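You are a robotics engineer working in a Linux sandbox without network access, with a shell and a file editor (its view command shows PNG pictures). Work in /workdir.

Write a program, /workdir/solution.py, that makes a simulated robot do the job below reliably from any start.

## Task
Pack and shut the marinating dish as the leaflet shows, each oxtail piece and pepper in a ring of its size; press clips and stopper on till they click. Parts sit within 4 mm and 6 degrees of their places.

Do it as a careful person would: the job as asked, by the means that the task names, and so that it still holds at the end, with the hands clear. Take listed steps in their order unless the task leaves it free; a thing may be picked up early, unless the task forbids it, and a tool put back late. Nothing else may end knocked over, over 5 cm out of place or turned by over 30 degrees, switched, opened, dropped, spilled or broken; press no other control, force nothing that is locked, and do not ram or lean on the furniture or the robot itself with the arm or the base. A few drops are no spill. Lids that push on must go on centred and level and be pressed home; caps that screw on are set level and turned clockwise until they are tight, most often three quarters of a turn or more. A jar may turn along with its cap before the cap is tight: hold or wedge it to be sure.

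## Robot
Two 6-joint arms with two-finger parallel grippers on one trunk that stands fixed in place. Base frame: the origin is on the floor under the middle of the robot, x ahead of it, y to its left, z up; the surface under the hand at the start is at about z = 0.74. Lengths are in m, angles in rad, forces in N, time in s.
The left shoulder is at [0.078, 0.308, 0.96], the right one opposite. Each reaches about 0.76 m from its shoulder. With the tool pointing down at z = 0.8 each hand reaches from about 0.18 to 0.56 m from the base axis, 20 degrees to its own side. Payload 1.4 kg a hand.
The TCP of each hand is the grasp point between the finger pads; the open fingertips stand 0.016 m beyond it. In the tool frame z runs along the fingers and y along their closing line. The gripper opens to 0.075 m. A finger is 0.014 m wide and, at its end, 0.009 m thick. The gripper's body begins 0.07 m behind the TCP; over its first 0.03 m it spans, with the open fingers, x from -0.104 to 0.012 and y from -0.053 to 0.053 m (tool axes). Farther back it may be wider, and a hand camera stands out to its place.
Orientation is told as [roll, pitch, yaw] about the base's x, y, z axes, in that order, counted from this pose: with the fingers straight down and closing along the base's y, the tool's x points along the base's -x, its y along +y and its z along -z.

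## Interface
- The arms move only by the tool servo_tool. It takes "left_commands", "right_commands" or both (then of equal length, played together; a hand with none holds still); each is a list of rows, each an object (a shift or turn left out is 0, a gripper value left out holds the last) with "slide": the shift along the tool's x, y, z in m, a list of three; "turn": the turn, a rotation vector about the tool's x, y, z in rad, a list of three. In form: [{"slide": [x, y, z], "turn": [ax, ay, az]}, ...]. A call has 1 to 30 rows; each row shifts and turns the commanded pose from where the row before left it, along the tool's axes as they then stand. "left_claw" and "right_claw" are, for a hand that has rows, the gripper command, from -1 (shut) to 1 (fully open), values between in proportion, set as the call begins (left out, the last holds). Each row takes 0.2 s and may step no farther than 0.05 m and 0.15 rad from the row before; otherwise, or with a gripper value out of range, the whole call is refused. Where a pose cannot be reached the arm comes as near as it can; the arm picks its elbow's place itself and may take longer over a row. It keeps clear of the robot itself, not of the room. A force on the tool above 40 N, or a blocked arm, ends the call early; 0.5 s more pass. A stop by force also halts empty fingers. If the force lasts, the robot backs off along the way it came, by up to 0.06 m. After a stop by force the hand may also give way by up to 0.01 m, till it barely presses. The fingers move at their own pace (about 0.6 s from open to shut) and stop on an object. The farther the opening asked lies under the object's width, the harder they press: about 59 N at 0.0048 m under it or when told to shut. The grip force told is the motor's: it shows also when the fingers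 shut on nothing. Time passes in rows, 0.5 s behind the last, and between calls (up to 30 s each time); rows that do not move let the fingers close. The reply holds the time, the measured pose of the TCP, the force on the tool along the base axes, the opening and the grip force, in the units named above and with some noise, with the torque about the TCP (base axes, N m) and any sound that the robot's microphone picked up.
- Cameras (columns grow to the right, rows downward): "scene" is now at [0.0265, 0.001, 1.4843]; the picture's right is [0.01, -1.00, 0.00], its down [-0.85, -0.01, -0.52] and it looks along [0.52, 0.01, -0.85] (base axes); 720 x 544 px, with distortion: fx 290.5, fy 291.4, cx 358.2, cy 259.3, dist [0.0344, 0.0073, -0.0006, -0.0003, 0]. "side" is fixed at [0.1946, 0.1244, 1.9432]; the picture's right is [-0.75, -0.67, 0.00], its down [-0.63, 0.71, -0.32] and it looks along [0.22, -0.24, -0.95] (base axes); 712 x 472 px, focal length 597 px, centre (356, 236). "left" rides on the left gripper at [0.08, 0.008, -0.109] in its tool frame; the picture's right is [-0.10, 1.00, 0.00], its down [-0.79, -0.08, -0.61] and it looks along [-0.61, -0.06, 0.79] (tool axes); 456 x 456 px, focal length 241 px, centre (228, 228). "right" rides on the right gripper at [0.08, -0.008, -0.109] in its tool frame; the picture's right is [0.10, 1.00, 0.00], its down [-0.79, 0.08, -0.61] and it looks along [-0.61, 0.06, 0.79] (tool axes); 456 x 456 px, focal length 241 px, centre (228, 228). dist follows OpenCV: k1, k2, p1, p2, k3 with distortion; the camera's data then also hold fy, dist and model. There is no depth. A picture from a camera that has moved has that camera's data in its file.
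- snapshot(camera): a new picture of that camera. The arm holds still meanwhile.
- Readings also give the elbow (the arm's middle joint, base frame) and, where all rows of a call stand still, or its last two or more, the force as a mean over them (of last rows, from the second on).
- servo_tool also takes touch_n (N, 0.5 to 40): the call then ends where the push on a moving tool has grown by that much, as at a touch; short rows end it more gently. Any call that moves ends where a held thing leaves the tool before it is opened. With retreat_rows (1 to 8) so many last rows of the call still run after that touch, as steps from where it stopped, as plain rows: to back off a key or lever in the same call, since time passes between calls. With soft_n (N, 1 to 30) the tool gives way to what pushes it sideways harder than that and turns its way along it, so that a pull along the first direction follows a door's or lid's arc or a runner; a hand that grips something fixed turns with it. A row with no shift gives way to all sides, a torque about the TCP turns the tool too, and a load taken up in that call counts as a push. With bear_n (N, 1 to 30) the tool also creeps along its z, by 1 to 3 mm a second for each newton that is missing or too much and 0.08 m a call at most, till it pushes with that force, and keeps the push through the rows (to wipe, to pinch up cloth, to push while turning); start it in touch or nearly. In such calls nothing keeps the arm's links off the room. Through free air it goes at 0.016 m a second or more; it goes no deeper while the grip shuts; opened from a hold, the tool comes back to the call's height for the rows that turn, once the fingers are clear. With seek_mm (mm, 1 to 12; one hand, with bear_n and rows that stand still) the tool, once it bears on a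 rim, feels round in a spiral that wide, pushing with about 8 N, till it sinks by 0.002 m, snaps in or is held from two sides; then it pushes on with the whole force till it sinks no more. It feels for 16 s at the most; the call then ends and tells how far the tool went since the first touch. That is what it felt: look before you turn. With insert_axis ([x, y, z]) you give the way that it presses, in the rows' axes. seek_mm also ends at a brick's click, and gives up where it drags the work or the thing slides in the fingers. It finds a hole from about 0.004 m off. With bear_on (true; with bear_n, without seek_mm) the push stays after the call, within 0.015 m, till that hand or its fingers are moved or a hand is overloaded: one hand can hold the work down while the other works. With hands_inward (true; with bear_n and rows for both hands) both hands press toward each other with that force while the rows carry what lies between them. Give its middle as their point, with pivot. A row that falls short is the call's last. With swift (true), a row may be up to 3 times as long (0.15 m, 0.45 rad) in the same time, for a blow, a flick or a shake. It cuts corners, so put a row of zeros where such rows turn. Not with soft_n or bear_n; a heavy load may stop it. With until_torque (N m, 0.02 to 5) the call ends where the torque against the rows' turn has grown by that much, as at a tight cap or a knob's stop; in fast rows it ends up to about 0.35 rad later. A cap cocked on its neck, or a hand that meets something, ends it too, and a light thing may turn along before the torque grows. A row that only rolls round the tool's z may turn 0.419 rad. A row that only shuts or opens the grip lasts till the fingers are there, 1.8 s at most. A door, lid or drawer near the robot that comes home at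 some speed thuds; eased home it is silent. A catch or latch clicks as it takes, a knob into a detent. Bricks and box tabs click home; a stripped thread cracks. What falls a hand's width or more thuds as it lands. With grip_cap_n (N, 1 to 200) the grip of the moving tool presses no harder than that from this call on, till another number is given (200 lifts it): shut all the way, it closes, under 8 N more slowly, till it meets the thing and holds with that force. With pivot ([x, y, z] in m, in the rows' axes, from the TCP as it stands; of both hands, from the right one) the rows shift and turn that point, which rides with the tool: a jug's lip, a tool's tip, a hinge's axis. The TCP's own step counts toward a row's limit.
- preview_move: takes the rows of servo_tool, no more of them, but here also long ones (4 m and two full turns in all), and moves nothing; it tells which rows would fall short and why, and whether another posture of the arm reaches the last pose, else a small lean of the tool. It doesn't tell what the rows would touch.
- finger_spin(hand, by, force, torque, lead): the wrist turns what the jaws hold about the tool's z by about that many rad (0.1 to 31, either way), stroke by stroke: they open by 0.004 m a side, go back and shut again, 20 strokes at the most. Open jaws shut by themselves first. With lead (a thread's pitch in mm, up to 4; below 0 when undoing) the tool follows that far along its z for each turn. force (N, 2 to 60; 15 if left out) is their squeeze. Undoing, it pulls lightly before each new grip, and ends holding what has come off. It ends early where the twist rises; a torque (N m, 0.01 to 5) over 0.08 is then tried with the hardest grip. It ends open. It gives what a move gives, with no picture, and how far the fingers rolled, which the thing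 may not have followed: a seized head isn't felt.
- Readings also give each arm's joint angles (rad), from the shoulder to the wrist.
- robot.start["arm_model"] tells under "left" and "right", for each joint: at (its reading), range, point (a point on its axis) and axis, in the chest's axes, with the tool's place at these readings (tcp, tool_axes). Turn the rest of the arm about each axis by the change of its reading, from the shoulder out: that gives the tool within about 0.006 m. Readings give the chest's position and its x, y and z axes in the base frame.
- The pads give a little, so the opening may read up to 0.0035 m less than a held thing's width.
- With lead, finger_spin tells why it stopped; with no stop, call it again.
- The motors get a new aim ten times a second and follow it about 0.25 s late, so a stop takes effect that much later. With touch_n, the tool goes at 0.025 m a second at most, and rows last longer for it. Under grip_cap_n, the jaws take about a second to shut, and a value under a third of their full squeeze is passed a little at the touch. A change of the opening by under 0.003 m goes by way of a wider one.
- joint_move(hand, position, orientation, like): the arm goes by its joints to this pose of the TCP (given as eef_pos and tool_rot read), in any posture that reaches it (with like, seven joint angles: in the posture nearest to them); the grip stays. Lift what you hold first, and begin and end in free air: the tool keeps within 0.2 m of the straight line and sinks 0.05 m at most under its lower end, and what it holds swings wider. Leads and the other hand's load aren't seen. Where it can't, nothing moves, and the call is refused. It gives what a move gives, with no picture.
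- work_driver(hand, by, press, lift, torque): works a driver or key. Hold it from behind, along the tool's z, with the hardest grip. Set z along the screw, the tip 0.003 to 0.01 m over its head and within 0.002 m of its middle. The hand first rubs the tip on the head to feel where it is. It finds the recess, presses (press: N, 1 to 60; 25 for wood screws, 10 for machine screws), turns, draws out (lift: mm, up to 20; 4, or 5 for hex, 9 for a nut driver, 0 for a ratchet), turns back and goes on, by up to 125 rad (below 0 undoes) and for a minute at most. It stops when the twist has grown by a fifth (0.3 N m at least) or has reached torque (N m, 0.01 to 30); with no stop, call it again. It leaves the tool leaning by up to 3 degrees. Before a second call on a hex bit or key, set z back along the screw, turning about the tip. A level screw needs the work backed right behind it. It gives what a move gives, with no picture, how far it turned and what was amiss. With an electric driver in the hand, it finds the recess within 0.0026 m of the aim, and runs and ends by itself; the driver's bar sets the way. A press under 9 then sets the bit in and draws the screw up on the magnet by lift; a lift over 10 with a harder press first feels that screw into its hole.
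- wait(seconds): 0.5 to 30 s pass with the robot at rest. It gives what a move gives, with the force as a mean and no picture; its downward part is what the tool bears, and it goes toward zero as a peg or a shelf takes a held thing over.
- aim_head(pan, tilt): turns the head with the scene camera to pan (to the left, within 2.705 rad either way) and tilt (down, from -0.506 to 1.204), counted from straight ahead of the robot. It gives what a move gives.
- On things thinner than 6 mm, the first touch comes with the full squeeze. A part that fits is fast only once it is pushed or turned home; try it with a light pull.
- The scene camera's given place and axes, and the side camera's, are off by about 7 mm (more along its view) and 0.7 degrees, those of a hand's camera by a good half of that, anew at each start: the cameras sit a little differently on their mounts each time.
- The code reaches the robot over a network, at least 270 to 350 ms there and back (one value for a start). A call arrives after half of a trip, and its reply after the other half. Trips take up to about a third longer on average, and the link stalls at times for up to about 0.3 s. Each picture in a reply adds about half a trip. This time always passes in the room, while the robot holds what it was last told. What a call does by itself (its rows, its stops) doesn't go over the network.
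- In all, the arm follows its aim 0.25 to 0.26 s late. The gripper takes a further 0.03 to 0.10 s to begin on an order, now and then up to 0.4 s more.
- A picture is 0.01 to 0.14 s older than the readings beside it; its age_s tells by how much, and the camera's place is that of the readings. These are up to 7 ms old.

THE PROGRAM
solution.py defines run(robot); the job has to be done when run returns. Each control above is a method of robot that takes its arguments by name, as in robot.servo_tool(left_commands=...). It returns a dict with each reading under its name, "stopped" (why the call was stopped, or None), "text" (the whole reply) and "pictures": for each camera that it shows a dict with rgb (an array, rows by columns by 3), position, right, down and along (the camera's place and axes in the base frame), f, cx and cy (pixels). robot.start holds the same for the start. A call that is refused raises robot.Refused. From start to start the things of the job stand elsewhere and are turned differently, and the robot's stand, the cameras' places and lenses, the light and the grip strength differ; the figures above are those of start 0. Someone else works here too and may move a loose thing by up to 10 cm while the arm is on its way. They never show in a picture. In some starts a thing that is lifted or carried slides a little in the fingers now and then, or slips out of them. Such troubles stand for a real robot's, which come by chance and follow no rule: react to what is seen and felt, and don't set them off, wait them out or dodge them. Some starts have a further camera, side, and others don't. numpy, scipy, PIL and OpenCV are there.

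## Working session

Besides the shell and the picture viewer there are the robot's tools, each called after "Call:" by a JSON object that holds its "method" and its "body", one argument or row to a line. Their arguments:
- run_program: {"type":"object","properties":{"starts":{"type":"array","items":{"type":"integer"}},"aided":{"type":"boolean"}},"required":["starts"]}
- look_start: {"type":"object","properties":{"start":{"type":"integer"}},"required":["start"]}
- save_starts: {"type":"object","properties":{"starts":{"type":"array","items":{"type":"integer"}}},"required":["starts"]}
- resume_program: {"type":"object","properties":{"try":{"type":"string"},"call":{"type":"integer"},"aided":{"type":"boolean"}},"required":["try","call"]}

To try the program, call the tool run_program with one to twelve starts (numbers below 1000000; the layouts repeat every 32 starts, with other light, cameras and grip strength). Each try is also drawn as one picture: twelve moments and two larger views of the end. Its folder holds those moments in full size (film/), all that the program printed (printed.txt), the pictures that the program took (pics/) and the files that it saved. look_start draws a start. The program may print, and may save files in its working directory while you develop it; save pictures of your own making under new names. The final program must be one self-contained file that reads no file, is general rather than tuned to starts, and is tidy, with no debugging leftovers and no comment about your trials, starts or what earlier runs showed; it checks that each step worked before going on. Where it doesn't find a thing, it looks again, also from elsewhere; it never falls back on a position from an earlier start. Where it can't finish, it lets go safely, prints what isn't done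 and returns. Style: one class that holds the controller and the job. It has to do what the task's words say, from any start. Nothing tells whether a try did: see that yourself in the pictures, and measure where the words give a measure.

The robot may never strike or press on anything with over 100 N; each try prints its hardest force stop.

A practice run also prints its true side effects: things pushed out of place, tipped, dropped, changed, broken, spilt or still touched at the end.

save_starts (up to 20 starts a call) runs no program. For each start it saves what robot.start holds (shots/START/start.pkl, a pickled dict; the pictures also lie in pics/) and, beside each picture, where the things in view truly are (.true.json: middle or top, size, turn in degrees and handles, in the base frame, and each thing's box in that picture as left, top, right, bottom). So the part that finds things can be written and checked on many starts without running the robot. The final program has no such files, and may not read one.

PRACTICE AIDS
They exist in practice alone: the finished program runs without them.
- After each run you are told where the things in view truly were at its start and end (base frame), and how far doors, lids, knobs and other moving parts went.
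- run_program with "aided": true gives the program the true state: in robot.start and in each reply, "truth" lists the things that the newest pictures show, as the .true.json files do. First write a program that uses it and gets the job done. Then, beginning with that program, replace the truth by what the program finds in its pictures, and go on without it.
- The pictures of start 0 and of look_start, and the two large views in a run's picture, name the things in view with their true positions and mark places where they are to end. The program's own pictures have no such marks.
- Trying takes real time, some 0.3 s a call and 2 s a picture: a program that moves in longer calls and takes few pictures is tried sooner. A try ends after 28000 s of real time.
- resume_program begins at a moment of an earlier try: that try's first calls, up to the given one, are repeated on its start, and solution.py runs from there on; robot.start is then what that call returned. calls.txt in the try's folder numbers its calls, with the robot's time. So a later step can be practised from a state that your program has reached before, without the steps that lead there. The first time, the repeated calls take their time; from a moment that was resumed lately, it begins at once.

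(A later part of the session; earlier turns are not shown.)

```bash
cd /workdir/dev; cat src/e_job.py
```

```text
    # ------------------------------------------------------------ planning a carry

    def rise(self, pose):
        """How far a thing must be lifted from this pose before it can be moved sideways."""
        return max(HOVER, TABLE + RIM * MM + 0.02 - pose[2, 3]) if self.in_dish(pose) else HOVER

    def options(self, thing, pose, makeshifts=False):
        """For each hand and grip, the cost of each turn (rows) and tilt (columns) of the hand at that pose."""
        tables = {}
        for hand in SIDE:
            for grip in (grip for grip in thing.kind.grips if makeshifts or not grip.plain):
                poses = pose @ grip.tool(YAWS[:, None], TILTS[None])
                cost = self.strain(hand, poses) + self.strain(hand, shift(z=self.rise(pose)) @ poses, 0.6)
                cost = (cost + grip.cost) / 2 + (TILTS / (25 * DEG)) ** 2
                for failed in (pose for who, pose in self.shunned if who == hand):
                    near = np.linalg.norm(poses[..., :2, 3] - failed[:2, 3], axis=-1) < 0.04
                    cost += 2.5 * near * np.exp(((poses[..., :3, :3] * failed[:3, :3]).sum((-1, -2)) - 3) / 0.1)
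                cost[~np.isin(ANY, grip.turns if grip.plain else ANY)] = np.inf
                reached = np.isfinite(cost)
                if reached.any():
                    room = self.room(hand, poses[reached], (grip.width + grip.spare) * MM, [thing], enough=0.02) - MM
                    cost[reached] += np.where(room < 0, np.inf, 4 * np.exp(-np.abs(room) / 0.004))
                    tables[hand, grip] = cost
        return tables

    def seatings(self, thing, seat):
        """The options at a seat: the flatter the camera looks past a small thing, the less it sees of the seat."""
        slant = 0 if thing.kind in FLAT else 2 * (np.maximum(34 * DEG + TILTS, 0) / (52 * DEG)) ** 6
        return {key: cost + slant for key, cost in self.options(thing, seat.pose()).items()}

    def carries(self, thing, site, taking, leaving, turns=(0,)):
        """The cheapest carry for each turn of the thing at its source (rows) and on the site (columns)."""
        best = np.full((len(turns), 24), Carry(np.inf))
        for hand, grip in (key for key in taking if (key[0], key[1].plain or key[1]) in leaving):
            facing = np.array(grip.turns)
            source = taking[hand, grip][(facing + np.array(turns)[:, None]) % 24]
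            goal = leaving[hand, grip.plain or grip][(facing + np.arange(24)[:, None]) % 24]
            cost = (source[:, None] + goal[None]).reshape(len(turns), 24, -1)
            for row, col in np.argwhere(np.isfinite(cost.min(-1))):
                i, j = divmod(cost[row, col].argmin(), len(TILTS))
                if cost[row, col].min() < best[row, col].cost:
                    best[row, col] = Carry(cost[row, col].min(), thing, site, hand, grip, YAWS[facing[i]], TILTS[j], YAWS[col])
        return best

    def direct(self, thing, seat, taking):
        """The cheapest single carry to this seat; a thing that is nearly on it keeps its heading."""
        turns = list(thing.kind.turns)
        if self.nearly_on(thing, seat):
            turns = [min(turns, key=lambda k: abs(wrap(heading(seat.pose()) + YAWS[k] - heading(thing.pose))))]
        carries = self.carries(thing, seat, taking, self.seatings(thing, seat))
        return min(carries[0, turns], key=lambda carry: carry.cost)

    @staticmethod
    def nearly_on(thing, seat):
        return seat.final and apart(thing.pose, seat.pose()) < 0.015

    def resting_places(self, view, thing, takers, leavers):
        """Free places between the hands, each with the turns in which the thing fits there."""
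        rim = thing.hull() * (1, 1, 0)
        rim = rim * (1 + 0.012 / np.linalg.norm(rim, axis=1, keepdims=True))
        cells = np.rint((rim @ SPINS[:, :3, :3].transpose(0, 2, 1))[..., 1::-1] / CELL).astype(int)
        places = []
        for colour, height in (("wood", TABLE), ("white", TABLE + 0.004)):
            free = view.chart(colour, height)
            if colour == "wood":
                own = view.on_level(view.pixels(apply(thing.pose, thing.hull() * 1.1)), height)[:, :2] - CHART[0, 0, :2]
                cv2.fillConvexPoly(free, cv2.convexHull(np.rint(own / CELL).astype(np.int32)), 1)
            else:
                free &= np.any([Block(tray.pose, np.array([0.108, 0.065, 1])).distance(CHART) < 0 for tray in self.all(TRAY)], 0)
            room = cv2.distanceTransform(cv2.medianBlur(free, 3), cv2.DIST_L2, 3) * CELL
            for row, col in np.argwhere(room[::8, ::8] > np.abs(rim[:, 1]).max() * 0.9) * 8:
                covered = np.clip(cells + (row, col), 0, np.array(room.shape) - 1)
                fits = (room[covered[..., 0], covered[..., 1]] > 0).all(1)
                if fits.any():
                    places.append((Site(None, shift(*CHART[row, col, :2], height)), fits, 2 * math.exp(-room[row, col] / 0.03)))
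        if thing.kind is RACK:
            crosswise = np.abs(np.sin(YAWS)) > 0.85
            places += [(Site(self.one(DISH), shift(x, 0, RIM * MM)), crosswise, 0.5) for x in (-0.03, 0.0, 0.03)]

        def effort(place):
            reach = {hand: np.linalg.norm(place[0].pose()[:2, 3] - SHOULDER[hand][:2]) for hand in SIDE}
            return place[2] + sum(min(((reach[hand] - 0.36) / 0.17) ** 2 for hand in hands) for hands in (takers, leavers))

        chosen = []
        for place in sorted(places, key=effort):
            if len(chosen) < 12 and all(place[0].host or apart(place[0].pose(), c[0].pose()) > 0.03 for c in chosen):
                chosen.append(place)
        return chosen

    def relay(self, view, thing, seat):
        """The first of two carries that bring the thing to its seat, with the cost of both."""
        taking, leaving = self.options(thing, thing.pose, True), self.seatings(thing, seat)
        takers, leavers = ({hand for (hand, _), cost in tables.items() if np.isfinite(cost).any()} for tables in (taking, leaving))
        best = Carry(np.inf)
        for site, fits, _ in self.resting_places(view, thing, takers, leavers) if takers and leavers else []:
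            there = self.options(thing, site.pose())
            second = self.carries(thing, seat, there, leaving, ANY)
            for k, first in enumerate(self.carries(thing, site, taking, there)[0]):
                cost = first.cost + min(carry.cost for carry in second[k, list(thing.kind.turns)])
                if fits[k] and cost < best.cost:
                    best = replace(first, cost=cost)
        return best

    def slide_for(self, thing, seats):
        """The short slide of the dish, by the rack's tab or the lid's knob, that best frees a thing caught beside it."""
        dish, best = self.one(DISH), Carry(np.inf)
        handle = next((top for top in self.all(LID) + self.all(RACK) if top.seat), None)
        if handle is None or self.in_dish(thing.pose) or min(block.distance(thing.pose[:3, 3]) for block in dish.blocks()) > 0.12:
            return best
        start, taking = dish.pose, self.options(handle, handle.pose)
        rim = np.vstack([np.linspace(box(*bulk[:6]), np.roll(box(*bulk[:6]), 2, 0), 12).reshape(-1, 3) for bulk in DISH.bulk])
        rim = rim * (1, 1, 0) + (0, 0, 0.012)
        others = self.leaflets + [block for other in self.things if not other.seat and other is not dish for block in other.blocks()]
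        for x, y, yaw in SLIDES:
            end = start @ np.linalg.inv(self.slid) @ upright(x, y, 0, yaw)
            way = np.array([start @ step(between(start, end) * share) for share in (0, 0.33, 0.67, 1)])
            room = clearance(spread_over(way, rim), others, 0.012)
            if room[1:].min() < min(0.008, room[0]) or end[0, 3] < start[0, 3] - 0.005 or apart(start, end) < 0.012:
                continue
            self.update(dish, end)
            drag = self.carries(handle, handle.seat, taking, self.options(handle, handle.pose))[0, 0]
            freed = min(cost.min() for cost in [np.array([np.inf]), *self.options(thing, thing.pose, True).values()])
            placing = sum(min(cost.min() for cost in [np.array([40.0]), *self.options(thing, seat.pose()).values()]) for seat in seats)
            cost = drag.cost / 2 + freed + placing / len(seats) / 2 + abs(yaw) / (8 * DEG) + apart(start, end) / 0.04
            if cost < best.cost:
                spin = math.pi * round(wrap(heading(handle.pose) - heading(end)) / math.pi)
                best = replace(drag, cost=cost, spin=spin, slide=end)
            self.update(dish, start)
        return best

    def plan(self, things, seats):
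        """The next carry: of a fair match of things to seats the hardest first, and by way of a resting place if need be."""
        direct = np.empty((len(things), len(seats)), object)
        for i, thing in enumerate(things):
            taking = self.options(thing, thing.pose)
            for j, seat in enumerate(seats):
                direct[i, j] = self.direct(thing, seat, taking)
                if self.nearly_on(thing, seat) and np.isfinite(direct[i, j].cost):
                    return direct[i, j]
        costs = np.array([[min(carry.cost, 30.0) for carry in row] for row in direct])
        pairs = sorted(zip(*linear_sum_assignment(costs)), key=lambda pair: (costs[pair] > EASY, -costs[pair]))
        view = self.survey() if costs[pairs[0]] > EASY else None
        for i, j in pairs:
            best = direct[i, j]
            if best.cost > EASY:
                relay = self.relay(view, things[i], seats[j])
                best = relay if relay.cost + 0.5 < best.cost else best
            if np.isfinite(best.cost):
                return best
        best = min((self.slide_for(thing, seats) for thing in things), key=lambda carry: carry.cost)
        if not np.isfinite(best.cost):
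            raise Setback("no hand can bring the " + things[0].kind.name + " to its place")
        return best

    # ------------------------------------------------------------ taking and putting

    def above(self, hand, pose, gap, least, without=()):
        """The lowest pose straight over this one that is in reach and well clear of everything."""
        poses = np.array([shift(z=least + extra) @ pose for extra in (0, 0.012, 0.024, 0.036)])
        poses = poses[:max(1, np.isfinite(self.strain(hand, poses, 0.5)).sum())]
        return poses[np.minimum(self.room(hand, poses, gap, without), 0.018).argmax()]

    def opening(self, carry, goal):
        """The opening that leaves most room on both sides of the fingers, and the room outside them."""
        width = carry.grip.width + carry.grip.spare
        gaps = np.minimum((width + np.array([8, 4, 0])) * MM, WIDEST)
        room = np.array([self.room(carry.hand, goal[None], gap, [carry.thing])[0] for gap in gaps])
        best = np.minimum(room, (gaps - (width - 8) * MM) / 2).argmax()
        return gaps[best], room[best]

    def grasp(self, carry):
        """Close the fingers on the thing; False if a close look shows it so changed that a new plan is needed."""
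        hand, thing = carry.hand, carry.thing
        if thing.kind in FLAT and carry.site.host and not self.in_dish(thing.pose):
            self.host_in_view(hand, carry.site.host, near=carry.site.pose() @ turn(2, carry.spin) @ carry.grasp())
        kind, before = thing.kind, thing.pose
        gap, _ = self.opening(carry, before @ carry.grasp())
        self.travel(hand, self.above(hand, before @ carry.grasp(), gap, self.rise(before), [thing]), gap)
        pose = self.look_closely(view := self.look(hand), thing)
        if pose is None:
            self.call("wait", seconds=1.5)
            pose = self.look_closely(view := self.look(hand), thing, 0.036)
        if pose is None:
            raise Setback("the " + kind.name + " is not where it was seen", thing)
        if kind is RACK and self.in_dish(before) and not thing.seat:
            self.update(self.one(DISH), thing.pose @ np.linalg.solve(before, self.one(DISH).pose))
        for other in self.things:
            if other is not thing and not other.seat and not thing.seat and not self.in_dish(pose):
                if min(block.distance(pose[:3, 3]) for block in other.blocks()) < 0.07:
                    self.look_closely(view, other, 0.018)
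        turned = wrap(heading(pose) - heading(before))
        if kind is SMALL or kind is LARGE and (carry.grip.turns == ANY or abs(wrap(turned, math.pi)) < 15 * DEG):
            carry.facing, carry.spin, turned = carry.facing - turned, carry.spin + turned, 0.0
        goal = shift(z=pose[2, 3] - thing.pose[2, 3]) @ thing.pose @ carry.grasp()
        gap, room = self.opening(carry, goal)
        if (thing.kind is not kind or apart(pose, before) > 0.014 or abs(turned) > 12 * DEG
                or not np.isfinite(self.strain(hand, goal, 0.4)) or room < 0):
            return False
        self.close_on(carry, goal, gap, np.linalg.inv(carry.grasp(shut=True)))
        if kind in OXTAIL:
            self.check_hold(hand, self.look(hand), resting=True)
        return True

    def sidestep(self, hand, goal, without):
        """The goal, shifted a little to the side on which the hand has most room."""
        poses = np.array([shift(math.cos(yaw) * 0.0018, math.sin(yaw) * 0.0018) @ goal for yaw in YAWS])
        return poses[self.room(hand, poses, self.gap(hand), without).argmax()]

    def close_on(self, carry, goal, gap, in_hand):
        """Sink to the goal, where the thing has the given pose in the tool's frame, and shut the fingers."""
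        hand, thing, arm = carry.hand, carry.thing, self.arms[carry.hand]
        aim, height = goal, self.lower(hand, goal, (0.036, 0.013, 0), gap=gap)
        for _ in range(3):
            if height > 0.003 and (arm.aim - self.reading(hand))[2, 3] > -0.006:        # held up by friction alone
                height = self.lower(hand, aim, (0,))
            elif height > 0.005:
                aim = self.sidestep(hand, aim, [thing])
                height = self.lower(hand, aim, (height + 0.008, height + 0.004, 0))
        if height > 0.006:
            raise Setback("the hand does not get down to the " + thing.kind.name)
        self.drive(hand, [], 3, gap=0, grip_cap_n=thing.kind.force)
        if not 0.6 * carry.grip.width < self.gap(hand) / MM < carry.grip.width + 6:
            raise Setback("the fingers have not got the " + thing.kind.name)
        arm.holds, arm.held_gap = thing, self.gap(hand)
        x, _, z = between(self.tool(hand), goal)[:3]
        arm.in_hand = arm.as_taken = shift(x, 0, z) @ in_hand

    def held(self, hand):
        return self.tool(hand) @ self.arms[hand].in_hand

    def lift(self, hand, height):
        if not self.straight(hand, shift(z=height) @ self.tool(hand)):
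            raise Setback("the " + hand + " hand does not come up")

    def check_hold(self, hand, view, resting=False):
        """See how the held thing lies in the fingers now."""
        arm = self.arms[hand]
        thing, kind = arm.holds, arm.holds.kind
< truncated lines 239-327 >
... + carry.thing.kind.name + " does not go down")
            for _ in range(min(caught, 2) if height > 0.0095 else 0):
                goal = self.sidestep(hand, goal, [carry.thing])
        floor = goal[2, 3] + height
        for leeway in (0.0013, 0.0017, 0.0022):
            miss = (self.take_aim(carry, 0.004, floor) - self.tool(hand))[:2, 3]
            if np.linalg.norm(miss) < leeway + 0.0007 * caught:
                return
            miss *= min(1, 0.004 / np.linalg.norm(miss))
            self.home_in(hand, shift(*miss, floor + CLEAR - self.tool(hand)[2, 3]) @ self.tool(hand), self.lag(hand))

    def insert(self, carry, goal):
        """Lead the rack or the lid past the dish's rim; where it catches, the torque tells on which side."""
        hand, depth, lid = carry.hand, carry.site.depth, carry.thing.kind is LID
        through = -0.004 if lid else depth - 0.016
        for sway in (0, 0, 3, 5):
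            self.lower(hand, goal, (depth + 0.024, depth + 0.012))
            lag, free = self.lag(hand), self.state[hand + "_torque"]
            height = self.lower(hand, goal, (through,))
            x, y, _ = np.subtract(self.state[hand + "_torque"], free)
            if height > through + 0.008 and sway:
                self.push(hand, goal, lag, 3, sway)
                height = self.lower(hand, goal, (through,))
            if height < through + 0.008:
                break
            goal = shift(*np.array([y, -x]) * (0.0015 if lid else 0.0025) / (math.hypot(x, y) + 0.01)) @ goal
        if lid:
            self.push(hand, goal, lag, 3, 2)
            self.push(hand, goal, lag, 12)
        elif height > through + 0.008 or self.lower(hand, goal, (0.024,)) > 0.033 or self.touch_down(hand, goal) > 0.013:
            raise Setback("the rack does not go in")

    def clicked(self):
        return self.heard.rfind("snap") > self.heard.rfind("pop")

    def click(self, carry, goal):
        """Lead a clip or the stopper in by sight, and press till it clicks."""
        hand, depth, self.heard = carry.hand, carry.site.depth, ""

        def aim(nudge):
            return shift(*carry.site.pose()[:3, :2] @ nudge) @ self.take_aim(carry, 0.004)

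        for nudge in NUDGES:
            self.lower(hand, goal, (depth + 0.015, depth + 0.006))
            goal = aim(nudge)
            if apart(goal, self.tool(hand)) > 0.0015:
                self.lower(hand, goal, (depth + 0.003,))
            free = self.lag(hand)
            leaning = free + give(hand, self.joints(hand, goal)) @ (0, 0, -2.5)
            if self.lower(hand, goal, (depth - 0.008,)) < depth - 0.003 and not self.clicked():
                goal = aim(nudge)
                self.lower(hand, goal, (-0.003,))
                for force, sway in ((2, 0), (1, 2), (1, 3.5), (10, 0)):
                    if not self.clicked():
                        self.push(hand, goal, leaning, force, sway)
            if self.clicked() or self.height(hand, goal) < 0.004:
                carry.thing.seat = carry.site
                return self.glide(hand, [self.tool(hand)], end_lag=leaning)
            self.straight(hand, shift(z=depth + 0.022) @ goal, 0.01, end_lag=free)
        raise Setback("the " + carry.thing.kind.name + " does not go in")

    def press(self, hand, thing, tool):
        """Press a clip or the stopper home with the shut fingertips, the hand turned as in the given pose."""
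        top = thing.pose[:3, 3] + (0, 0, thing.hull()[:, 2].max())
        goal = shift(*top - apply(tool, (np.clip(-40 * tool[2, 0], -7, 7) * MM, 0, 16 * MM))) @ tool
        self.heard = ""
        self.travel(hand, shift(z=0.03) @ goal)
        self.drive(hand, [], 4, gap=0, grip_cap_n=30)
        self.lower(hand, goal, (0.016, 0.007))
        free = self.lag(hand)
        self.lower(hand, goal, (-0.003,))
        for force, sway in ((6, 0), (14, 0), (8, 2), (22, 0)):
            if not self.clicked():
                self.push(hand, goal, free, force, sway)
        self.straight(hand, shift(z=HOVER) @ goal, end_lag=0)

    def put(self, carry):
        hand, site, kind = carry.hand, carry.site, carry.thing.kind
        if carry.slide is not None:
            self.drag(carry)
        elif kind in FOOD + (RACK,) and self.nearly_on(carry.thing, site):
            self.lift(hand, 0.018)
            self.settle(carry)
        elif not site.final:
            self.touch_down(hand, self.bring(carry))
        elif kind in FOOD:
            self.lower(hand, self.bring(carry), (site.depth + 0.005, 0.017))
            self.settle(carry)
        else:
            (self.insert if kind in FLAT else self.click)(carry, self.bring(carry))
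        self.stand(carry.thing, site.pose() @ turn(2, heading(self.held(hand)) - heading(site.pose())))
        return self.release(hand)

    def correct(self, carry, tool):
        """Take the thing again just as it was let go, and move it by as much as it is off its seat."""
        hand, thing, site = carry.hand, carry.thing, carry.site.pose()
        seat = site @ turn(2, self.spin_on(site, thing))
        gap, _ = self.opening(carry, tool)
        self.travel(hand, self.above(hand, tool, gap, self.rise(thing.pose), [thing]), gap)
        self.close_on(carry, tool, gap, np.linalg.solve(tool, thing.pose))
        self.touch_down(hand, seat @ np.linalg.inv(self.arms[hand].in_hand), 0.004)
        self.stand(thing, seat)
        return self.release(hand)

    # ------------------------------------------------------------ checking

    def host_in_view(self, hand, host, view=None, near=None, points=None):
        """A picture of the host and its pose in it; if the given picture will not do, others are taken."""
        views = []
        while len(views) < 3:
            if view is None:
                whole = apply(self.one(DISH).pose, box(0, 0, 140, 82, 45, 45))
                view = self.go_and_look(hand, whole if points is None or views else points, views, near=near)
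            pose = self.locate(view, host)
            if pose is not None:
                self.update(host, pose)
                return view, pose
            views, view = views + [view], None
        raise Setback("the " + host.kind.name + " is not where it was seen")

    @staticmethod
    def spin_on(seat, thing):
        """The turn on the seat that is nearest to the thing's heading among those that leave it well placed."""
        turned = heading(thing.pose) - heading(seat)
        return turned if thing.kind.turns == ANY else turned - wrap(turned, math.pi)

    def measure(self, view, host_pose, thing, site):
        """How far the thing is from its site in this picture, as a step in the site's axes; None if it is not seen."""
        place, spin = host_pose @ site.offset, turn(2, self.spin_on(site.pose(), thing))
        known, thing.pose = thing.pose, place @ spin
        pose = self.locate(view, thing, 0.015, free=True)
        thing.pose = known
        if pose is None:
            return None
        miss = between(place @ spin, pose)
        self.stand(thing, site.pose() @ spin @ upright(miss[0], miss[1], 0, miss[5]))
        return miss

    @staticmethod
    def sits(kind, miss, leeway):
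        highest = miss[2] + abs(miss[3]) * 0.078 + abs(miss[4]) * 0.12
        off = np.linalg.norm(miss[:2])
        if kind is LID:
            return off < 0.0032 and highest < 0.0045
        return off < leeway if kind in FOOD else off + 0.04 * abs(miss[5]) < leeway and highest < 0.009

    def confirm(self, carry, tool):
        """Look where the thing has come to rest, and set it right if need be; it is done only once it is on its seat."""
        hand, thing, site, kind = carry.hand, carry.thing, carry.site, carry.thing.kind
        if kind in CLICKING and site.final and not self.clicked():
            thing.seat = None
            self.press(hand, thing, tool)
            thing.seat = site if self.clicked() else None
        if kind in CLICKING or thing.seat or not site.final:
            return
        for may_correct in (True, True, True, False):
            eye = self.tool(hand) @ self.arms[hand].mount
            steep = kind in FOOD and apart(eye, thing.pose) < math.tan(26 * DEG) * (eye[2, 3] - thing.pose[2, 3] - 0.03)
            points = apply(thing.pose, thing.hull()) if kind in FOOD else None
            view, host_pose = self.host_in_view(hand, site.host, self.look(hand) if steep else None, points=points)
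            miss = self.measure(view, host_pose, thing, site)
            if miss is None:
                raise Setback("the " + kind.name + " is not where it was put", thing)
            leeway = min((2.0 if kind is RACK else 1.8) + 0.4 * thing.tries, 3.4) * MM
            thing.seat, thing.tries = site if self.sits(kind, miss, leeway) else None, thing.tries + 1
            if thing.seat or kind is LID or not may_correct or np.linalg.norm(miss[:2]) > 0.008:
                return
            tool = self.correct(carry, tool)

    def on_lid(self):
        return [thing for thing in self.all(*CLICKING) if thing.seat]

    def press_again(self):
        """After a pop, press the parts on the lid in turn till the missing click comes, or else see which one is off."""
        for thing in self.on_lid():
            carry = self.direct(thing, thing.seat, self.options(thing, thing.pose))
            if self.latched < len(self.on_lid()) and np.isfinite(carry.cost):
                self.park(OTHER[carry.hand])
                self.host_in_view(carry.hand, thing.seat.host, near=thing.pose @ carry.grasp())
                self.press(carry.hand, thing, thing.pose @ carry.grasp())
        if self.latched < len(self.on_lid()):
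            self.inspect(self.on_lid())
        self.latched = len(self.on_lid())

    def inspect(self, things):
        """Look whether these things are all still on their seats; those that are not count as loose again."""
        host = things[0].seat.host
        hand = min(SIDE, key=lambda hand: np.linalg.norm(host.pose[:3, 3] - SHOULDER[hand]))
        self.park(OTHER[hand])
        view, host_pose = self.host_in_view(hand, host)
        for thing in things:
            miss = self.measure(view, host_pose, thing, thing.seat)
            if miss is None or not self.sits(thing.kind, miss, 3.0 * MM):
                miss = self.measure(*self.host_in_view(hand, host, points=apply(thing.pose, thing.hull())), thing, thing.seat)
                if miss is None or not self.sits(thing.kind, miss, 3.2 * MM):
                    free = np.isfinite(self.direct(thing, thing.seat, self.options(thing, thing.pose)).cost)
                    thing.seat = None if free or miss is None or not self.sits(thing.kind, miss, 5 * MM) else thing.seat
        return all(thing.seat for thing in things)

    # ------------------------------------------------------------ the job

    def let_go(self):
        """Free both hands: what is still held goes back to where it came from."""
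        for hand, arm in self.arms.items():
            if arm.holds and self.gap(hand) < arm.held_gap - 0.008:
                self.things.remove(arm.holds)
                arm.holds = None
            if thing := arm.holds:
                back = thing.pose @ np.linalg.inv(arm.in_hand)
                if apart(self.tool(hand), back) > 0.02 and not thing.seat:
                    self.straight(hand, shift(z=np.clip(0.87 - self.tool(hand)[2, 3], 0, 0.07)) @ self.tool(hand), end_lag=0)
                    self.travel(hand, shift(z=self.rise(thing.pose)) @ back)
                if not thing.seat:
                    self.touch_down(hand, back)
                self.release(hand)
            elif self.tool(hand)[2, 3] < 0.85:
                self.drive(hand, [], 3, gap=self.gap(hand) + 0.008)
                self.straight(hand, shift(z=min(0.07, 0.87 - self.tool(hand)[2, 3])) @ self.tool(hand))

    def to_do(self):
        """The leaflet's steps that are not done, each with its empty seats."""
        def empty(kind, offset):
            return not any(thing.seat and apart(thing.seat.offset, offset) < 0.01 for thing in self.all(kind))

        steps = [(kind, host, [offset for offset in offsets if empty(kind, offset)], depth) for kind, host, offsets, depth in STEPS]
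        return [entry for entry in steps if entry[2]]

    def advance(self):
        """Make the next move of the job; False once all is done."""
        if self.latched < len(self.on_lid()):
            self.press_again()
        if not self.to_do():
            return False
        kind, host, offsets, depth = self.to_do()[0]
        if kind is LID and not self.food_checked:
            self.food_checked = self.inspect(self.all(*FOOD))
            return True
        self.scan(OXTAIL if kind in OXTAIL else (kind,))
        if not self.loose(kind):
            raise Setback("a " + kind.name + " is not to be seen")
        for hand, arm in self.arms.items():
            if not arm.calibrated and (hand == "left" or kind is not RACK):
                self.calibrate(hand)
        host, middle = self.one(host), np.eye(4)
        if host.kind is RACK:       # the rack has some play: food goes halfway between its ring and where that belongs
            seat = host.seat.pose()
            middle = step(between(host.pose, seat @ turn(2, self.spin_on(seat, host))) / 2)
        carry = self.plan(self.loose(kind), [Site(host, middle @ offset, depth, True) for offset in offsets])
        if not self.arms[carry.hand].calibrated:
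            self.calibrate(carry.hand)
            return True
        self.park(OTHER[carry.hand])
        if self.grasp(carry):
            self.confirm(carry, self.put(carry))
        return True

    def attempt(self, *moves):
        """The result of the last of these moves, or None if one of them meets with a setback."""
        try:
            return [move() for move in moves][-1]
        except (Setback, self.robot.Refused, ArithmeticError, ValueError, cv2.error) as setback:
            print("Setback:", *setback.args[:1])
            self.shunned += [(hand, self.tool(hand)) for hand, arm in self.arms.items() if not arm.parked]
            self.things = [thing for thing in self.things if thing.seat or thing not in setback.args[1:]]
            return None

    def run(self):
        self.call("aim_head", pan=-0.12, tilt=1.0)
        busy, idle, most = None, 0, 0
        while busy is not False and idle < PATIENCE:
            busy = self.attempt(self.advance) if busy else self.attempt(self.let_go, self.survey, self.advance)
            seated = sum(thing.seat is not None for thing in self.things)
            idle, most = 0 if seated > most else idle + 1, max(most, seated)
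        self.attempt(self.let_go)
        for hand in SIDE:
            self.attempt(lambda: self.park(hand))
        missing = ", ".join(f"{len(offsets)} x {kind.name}" for kind, _, offsets, _ in self.to_do())
        print("Not done: " + missing if missing else "The dish is packed and shut.")


def run(robot):
    DishPacker(robot).run()
```

```bash
cd /workdir/dev; sed -n 236,330p src/e_job.py
```

```text
        """See how the held thing lies in the fingers now."""
        arm = self.arms[hand]
        thing, kind = arm.holds, arm.holds.kind
        if self.gap(hand) < arm.held_gap - 0.008:
            raise Setback("the " + kind.name + " has slipped out")
        guess = view.tool @ arm.in_hand
        along = np.kron(np.eye(2), guess[:3, :3].T @ view.tool[:3, :3])
        tips = 0.05 if kind in FLAT else 0.005
        across, twist = (0.0025, 0.15) if kind in OXTAIL else (0.0012, 0.025 if kind in FLAT else 0.006)
        spread = along @ np.diag([0.004, across, 0.002, tips / 3, tips, 0])
        spread = spread @ spread.T + np.diag([0, 0, 0, 1e-8, 1e-8, twist ** 2])
        looks, view = self.guise(thing), self.unobstructed(view, thing)
        start = search(looks, view, guess, 0.008, np.arange(-2, 3) * twist, 0.002)
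        sight = fit(looks, view, guess, spread, (6, 5, 3, 2, 2), start)
        if sight.support < 0.4:
            return
        if kind not in FLAT:        # the picture tells the bearing; the distance follows from the way the thing was taken
            middle, expected = (apply(pose, (0, 0, kind.patch[1] * MM)) for pose in (sight.pose, view.tool @ arm.as_taken))
            ray = (middle - view.camera[:3, 3]) / np.linalg.norm(middle - view.camera[:3, 3])
            slide = np.linalg.norm(np.cross(ray, expected - middle))
            weight = ray / np.square((0.0025, 0.0025, 0.0012) if resting else (0.0012, 0.0012, 0.001 + slide))
            sight.pose = shift(*ray * (weight @ (expected - middle)) / (weight @ ray)) @ sight.pose
        arm.in_hand = np.linalg.solve(view.tool, sight.pose)
        arm.as_taken = arm.in_hand if resting else arm.as_taken

    def take_aim(self, carry, span=0.024, floor=None):
        """The tool's pose that has the held thing on its site, by sight; floor is the tool's z where it was felt to rest."""
        hand, host, arm = carry.hand, carry.site.host, self.arms[carry.hand]
        view = self.look(hand)
        self.check_hold(hand, view)
        site = carry.site.pose()
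        if host and carry.thing.kind is not RACK:       # the rack hides the dish, which was looked at before
            pose = self.locate(view, host, span)
            if pose is not None and apart(pose @ carry.site.offset, site) < span + 0.002:
                self.update(host, pose)
                site = shift(*(pose @ carry.site.offset - carry.site.pose())[:3, 3]) @ carry.site.pose()
            elif span > 0.01:           # from close by, a poor picture only leaves the last estimate as it is
                raise Setback("the " + host.kind.name + " is not where it was seen")
        if floor is not None and carry.thing.kind in FOOD:
            held = view.tool @ arm.in_hand
            ray = apply(held, (0, 0, carry.thing.kind.patch[1] * MM)) - view.camera[:3, 3]
            sunk = (site - held + view.tool)[2, 3] - floor
            arm.in_hand = arm.as_taken = np.linalg.solve(view.tool, shift(*ray * sunk / ray[2]) @ held)
        if carry.thing.kind.turns == ANY:
            return shift(*(site - view.tool @ arm.in_hand)[:3, 3]) @ view.tool
        return site @ turn(2, carry.spin) @ np.linalg.inv(arm.in_hand)

    def release(self, hand):
        """Open the fingers and rise; return the pose in which the tool let go."""
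        arm, tool = self.arms[hand], self.tool(hand)
        thing, arm.holds = arm.holds, None
        self.drive(hand, [], 3, gap=arm.held_gap + 0.011)
        self.straight(hand, shift(z=self.rise(tool @ arm.in_hand)) @ tool, end_lag=0)
        return tool

    def bring(self, carry):
        """Lift the thing and carry it to over its site; return the tool's pose that has it on the site."""
        hand, site, arm = carry.hand, carry.site.pose(), self.arms[carry.hand]
        self.lift(hand, self.rise(carry.thing.pose) + 0.005)
        goal = site @ turn(2, carry.spin) @ np.linalg.inv(arm.in_hand)
        if carry.thing.kind.turns == ANY:
            goal = site @ turn(2, carry.spin) @ carry.grasp(shut=True)
            goal = shift(*(site - goal @ arm.in_hand)[:3, 3]) @ goal
        self.travel(hand, shift(z=self.rise(site) + 0.004) @ goal)
        return self.take_aim(carry)

    def drag(self, carry):
        """Slide the dish by the held thing, with no more force than it takes, then ease off."""
        hand, dish = carry.hand, self.one(DISH)
        start, lag, force = self.tool(hand), self.lag(hand), 5
        goal = carry.slide @ np.linalg.inv(dish.pose) @ start
        while apart(before := self.tool(hand), goal) > 0.005 and force < 28:
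            way = (goal - before)[:3, 3] * (1, 1, 0)
            q = self.joints(hand, shift(*-way) @ goal)
            aim = q + lag + give(hand, q) @ way * force / np.linalg.norm(way)
            self.lead(hand, [aim])
            force += 2 if apart(self.tool(hand), goal) > apart(before, goal) - 0.002 else 0
        self.glide(hand, [self.tool(hand)], end_lag=lag)
        moved = self.tool(hand) @ np.linalg.inv(start) @ dish.pose
        self.slid = self.slid @ np.linalg.solve(dish.pose, upright(*moved[:2, 3], dish.pose[2, 3], heading(moved)))
        self.update(dish, moved)
        if not any(clip.seat for clip in self.all(CLIP)):
            carry.thing.seat = None

    def settle(self, carry):
        """Set a thing down in the middle of its seat; only while it rests does a picture tell well how far off it is."""
        hand = carry.hand
        goal, start, caught = self.take_aim(carry, 0.006), 0.011, 0
        while (height := self.touch_down(hand, goal, start)) > 0.0055:      # on the ring's wall, or the hand on the dish's rim
            goal, start, caught = self.take_aim(carry, 0.004), height + 0.002, caught + 1
            if caught > 3:
                raise Setback("the " + carry.thing.kind.name + " does not go down")
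            for _ in range(min(caught, 2) if height > 0.0095 else 0):
                goal = self.sidestep(hand, goal, [carry.thing])
        floor = goal[2, 3] + height
```

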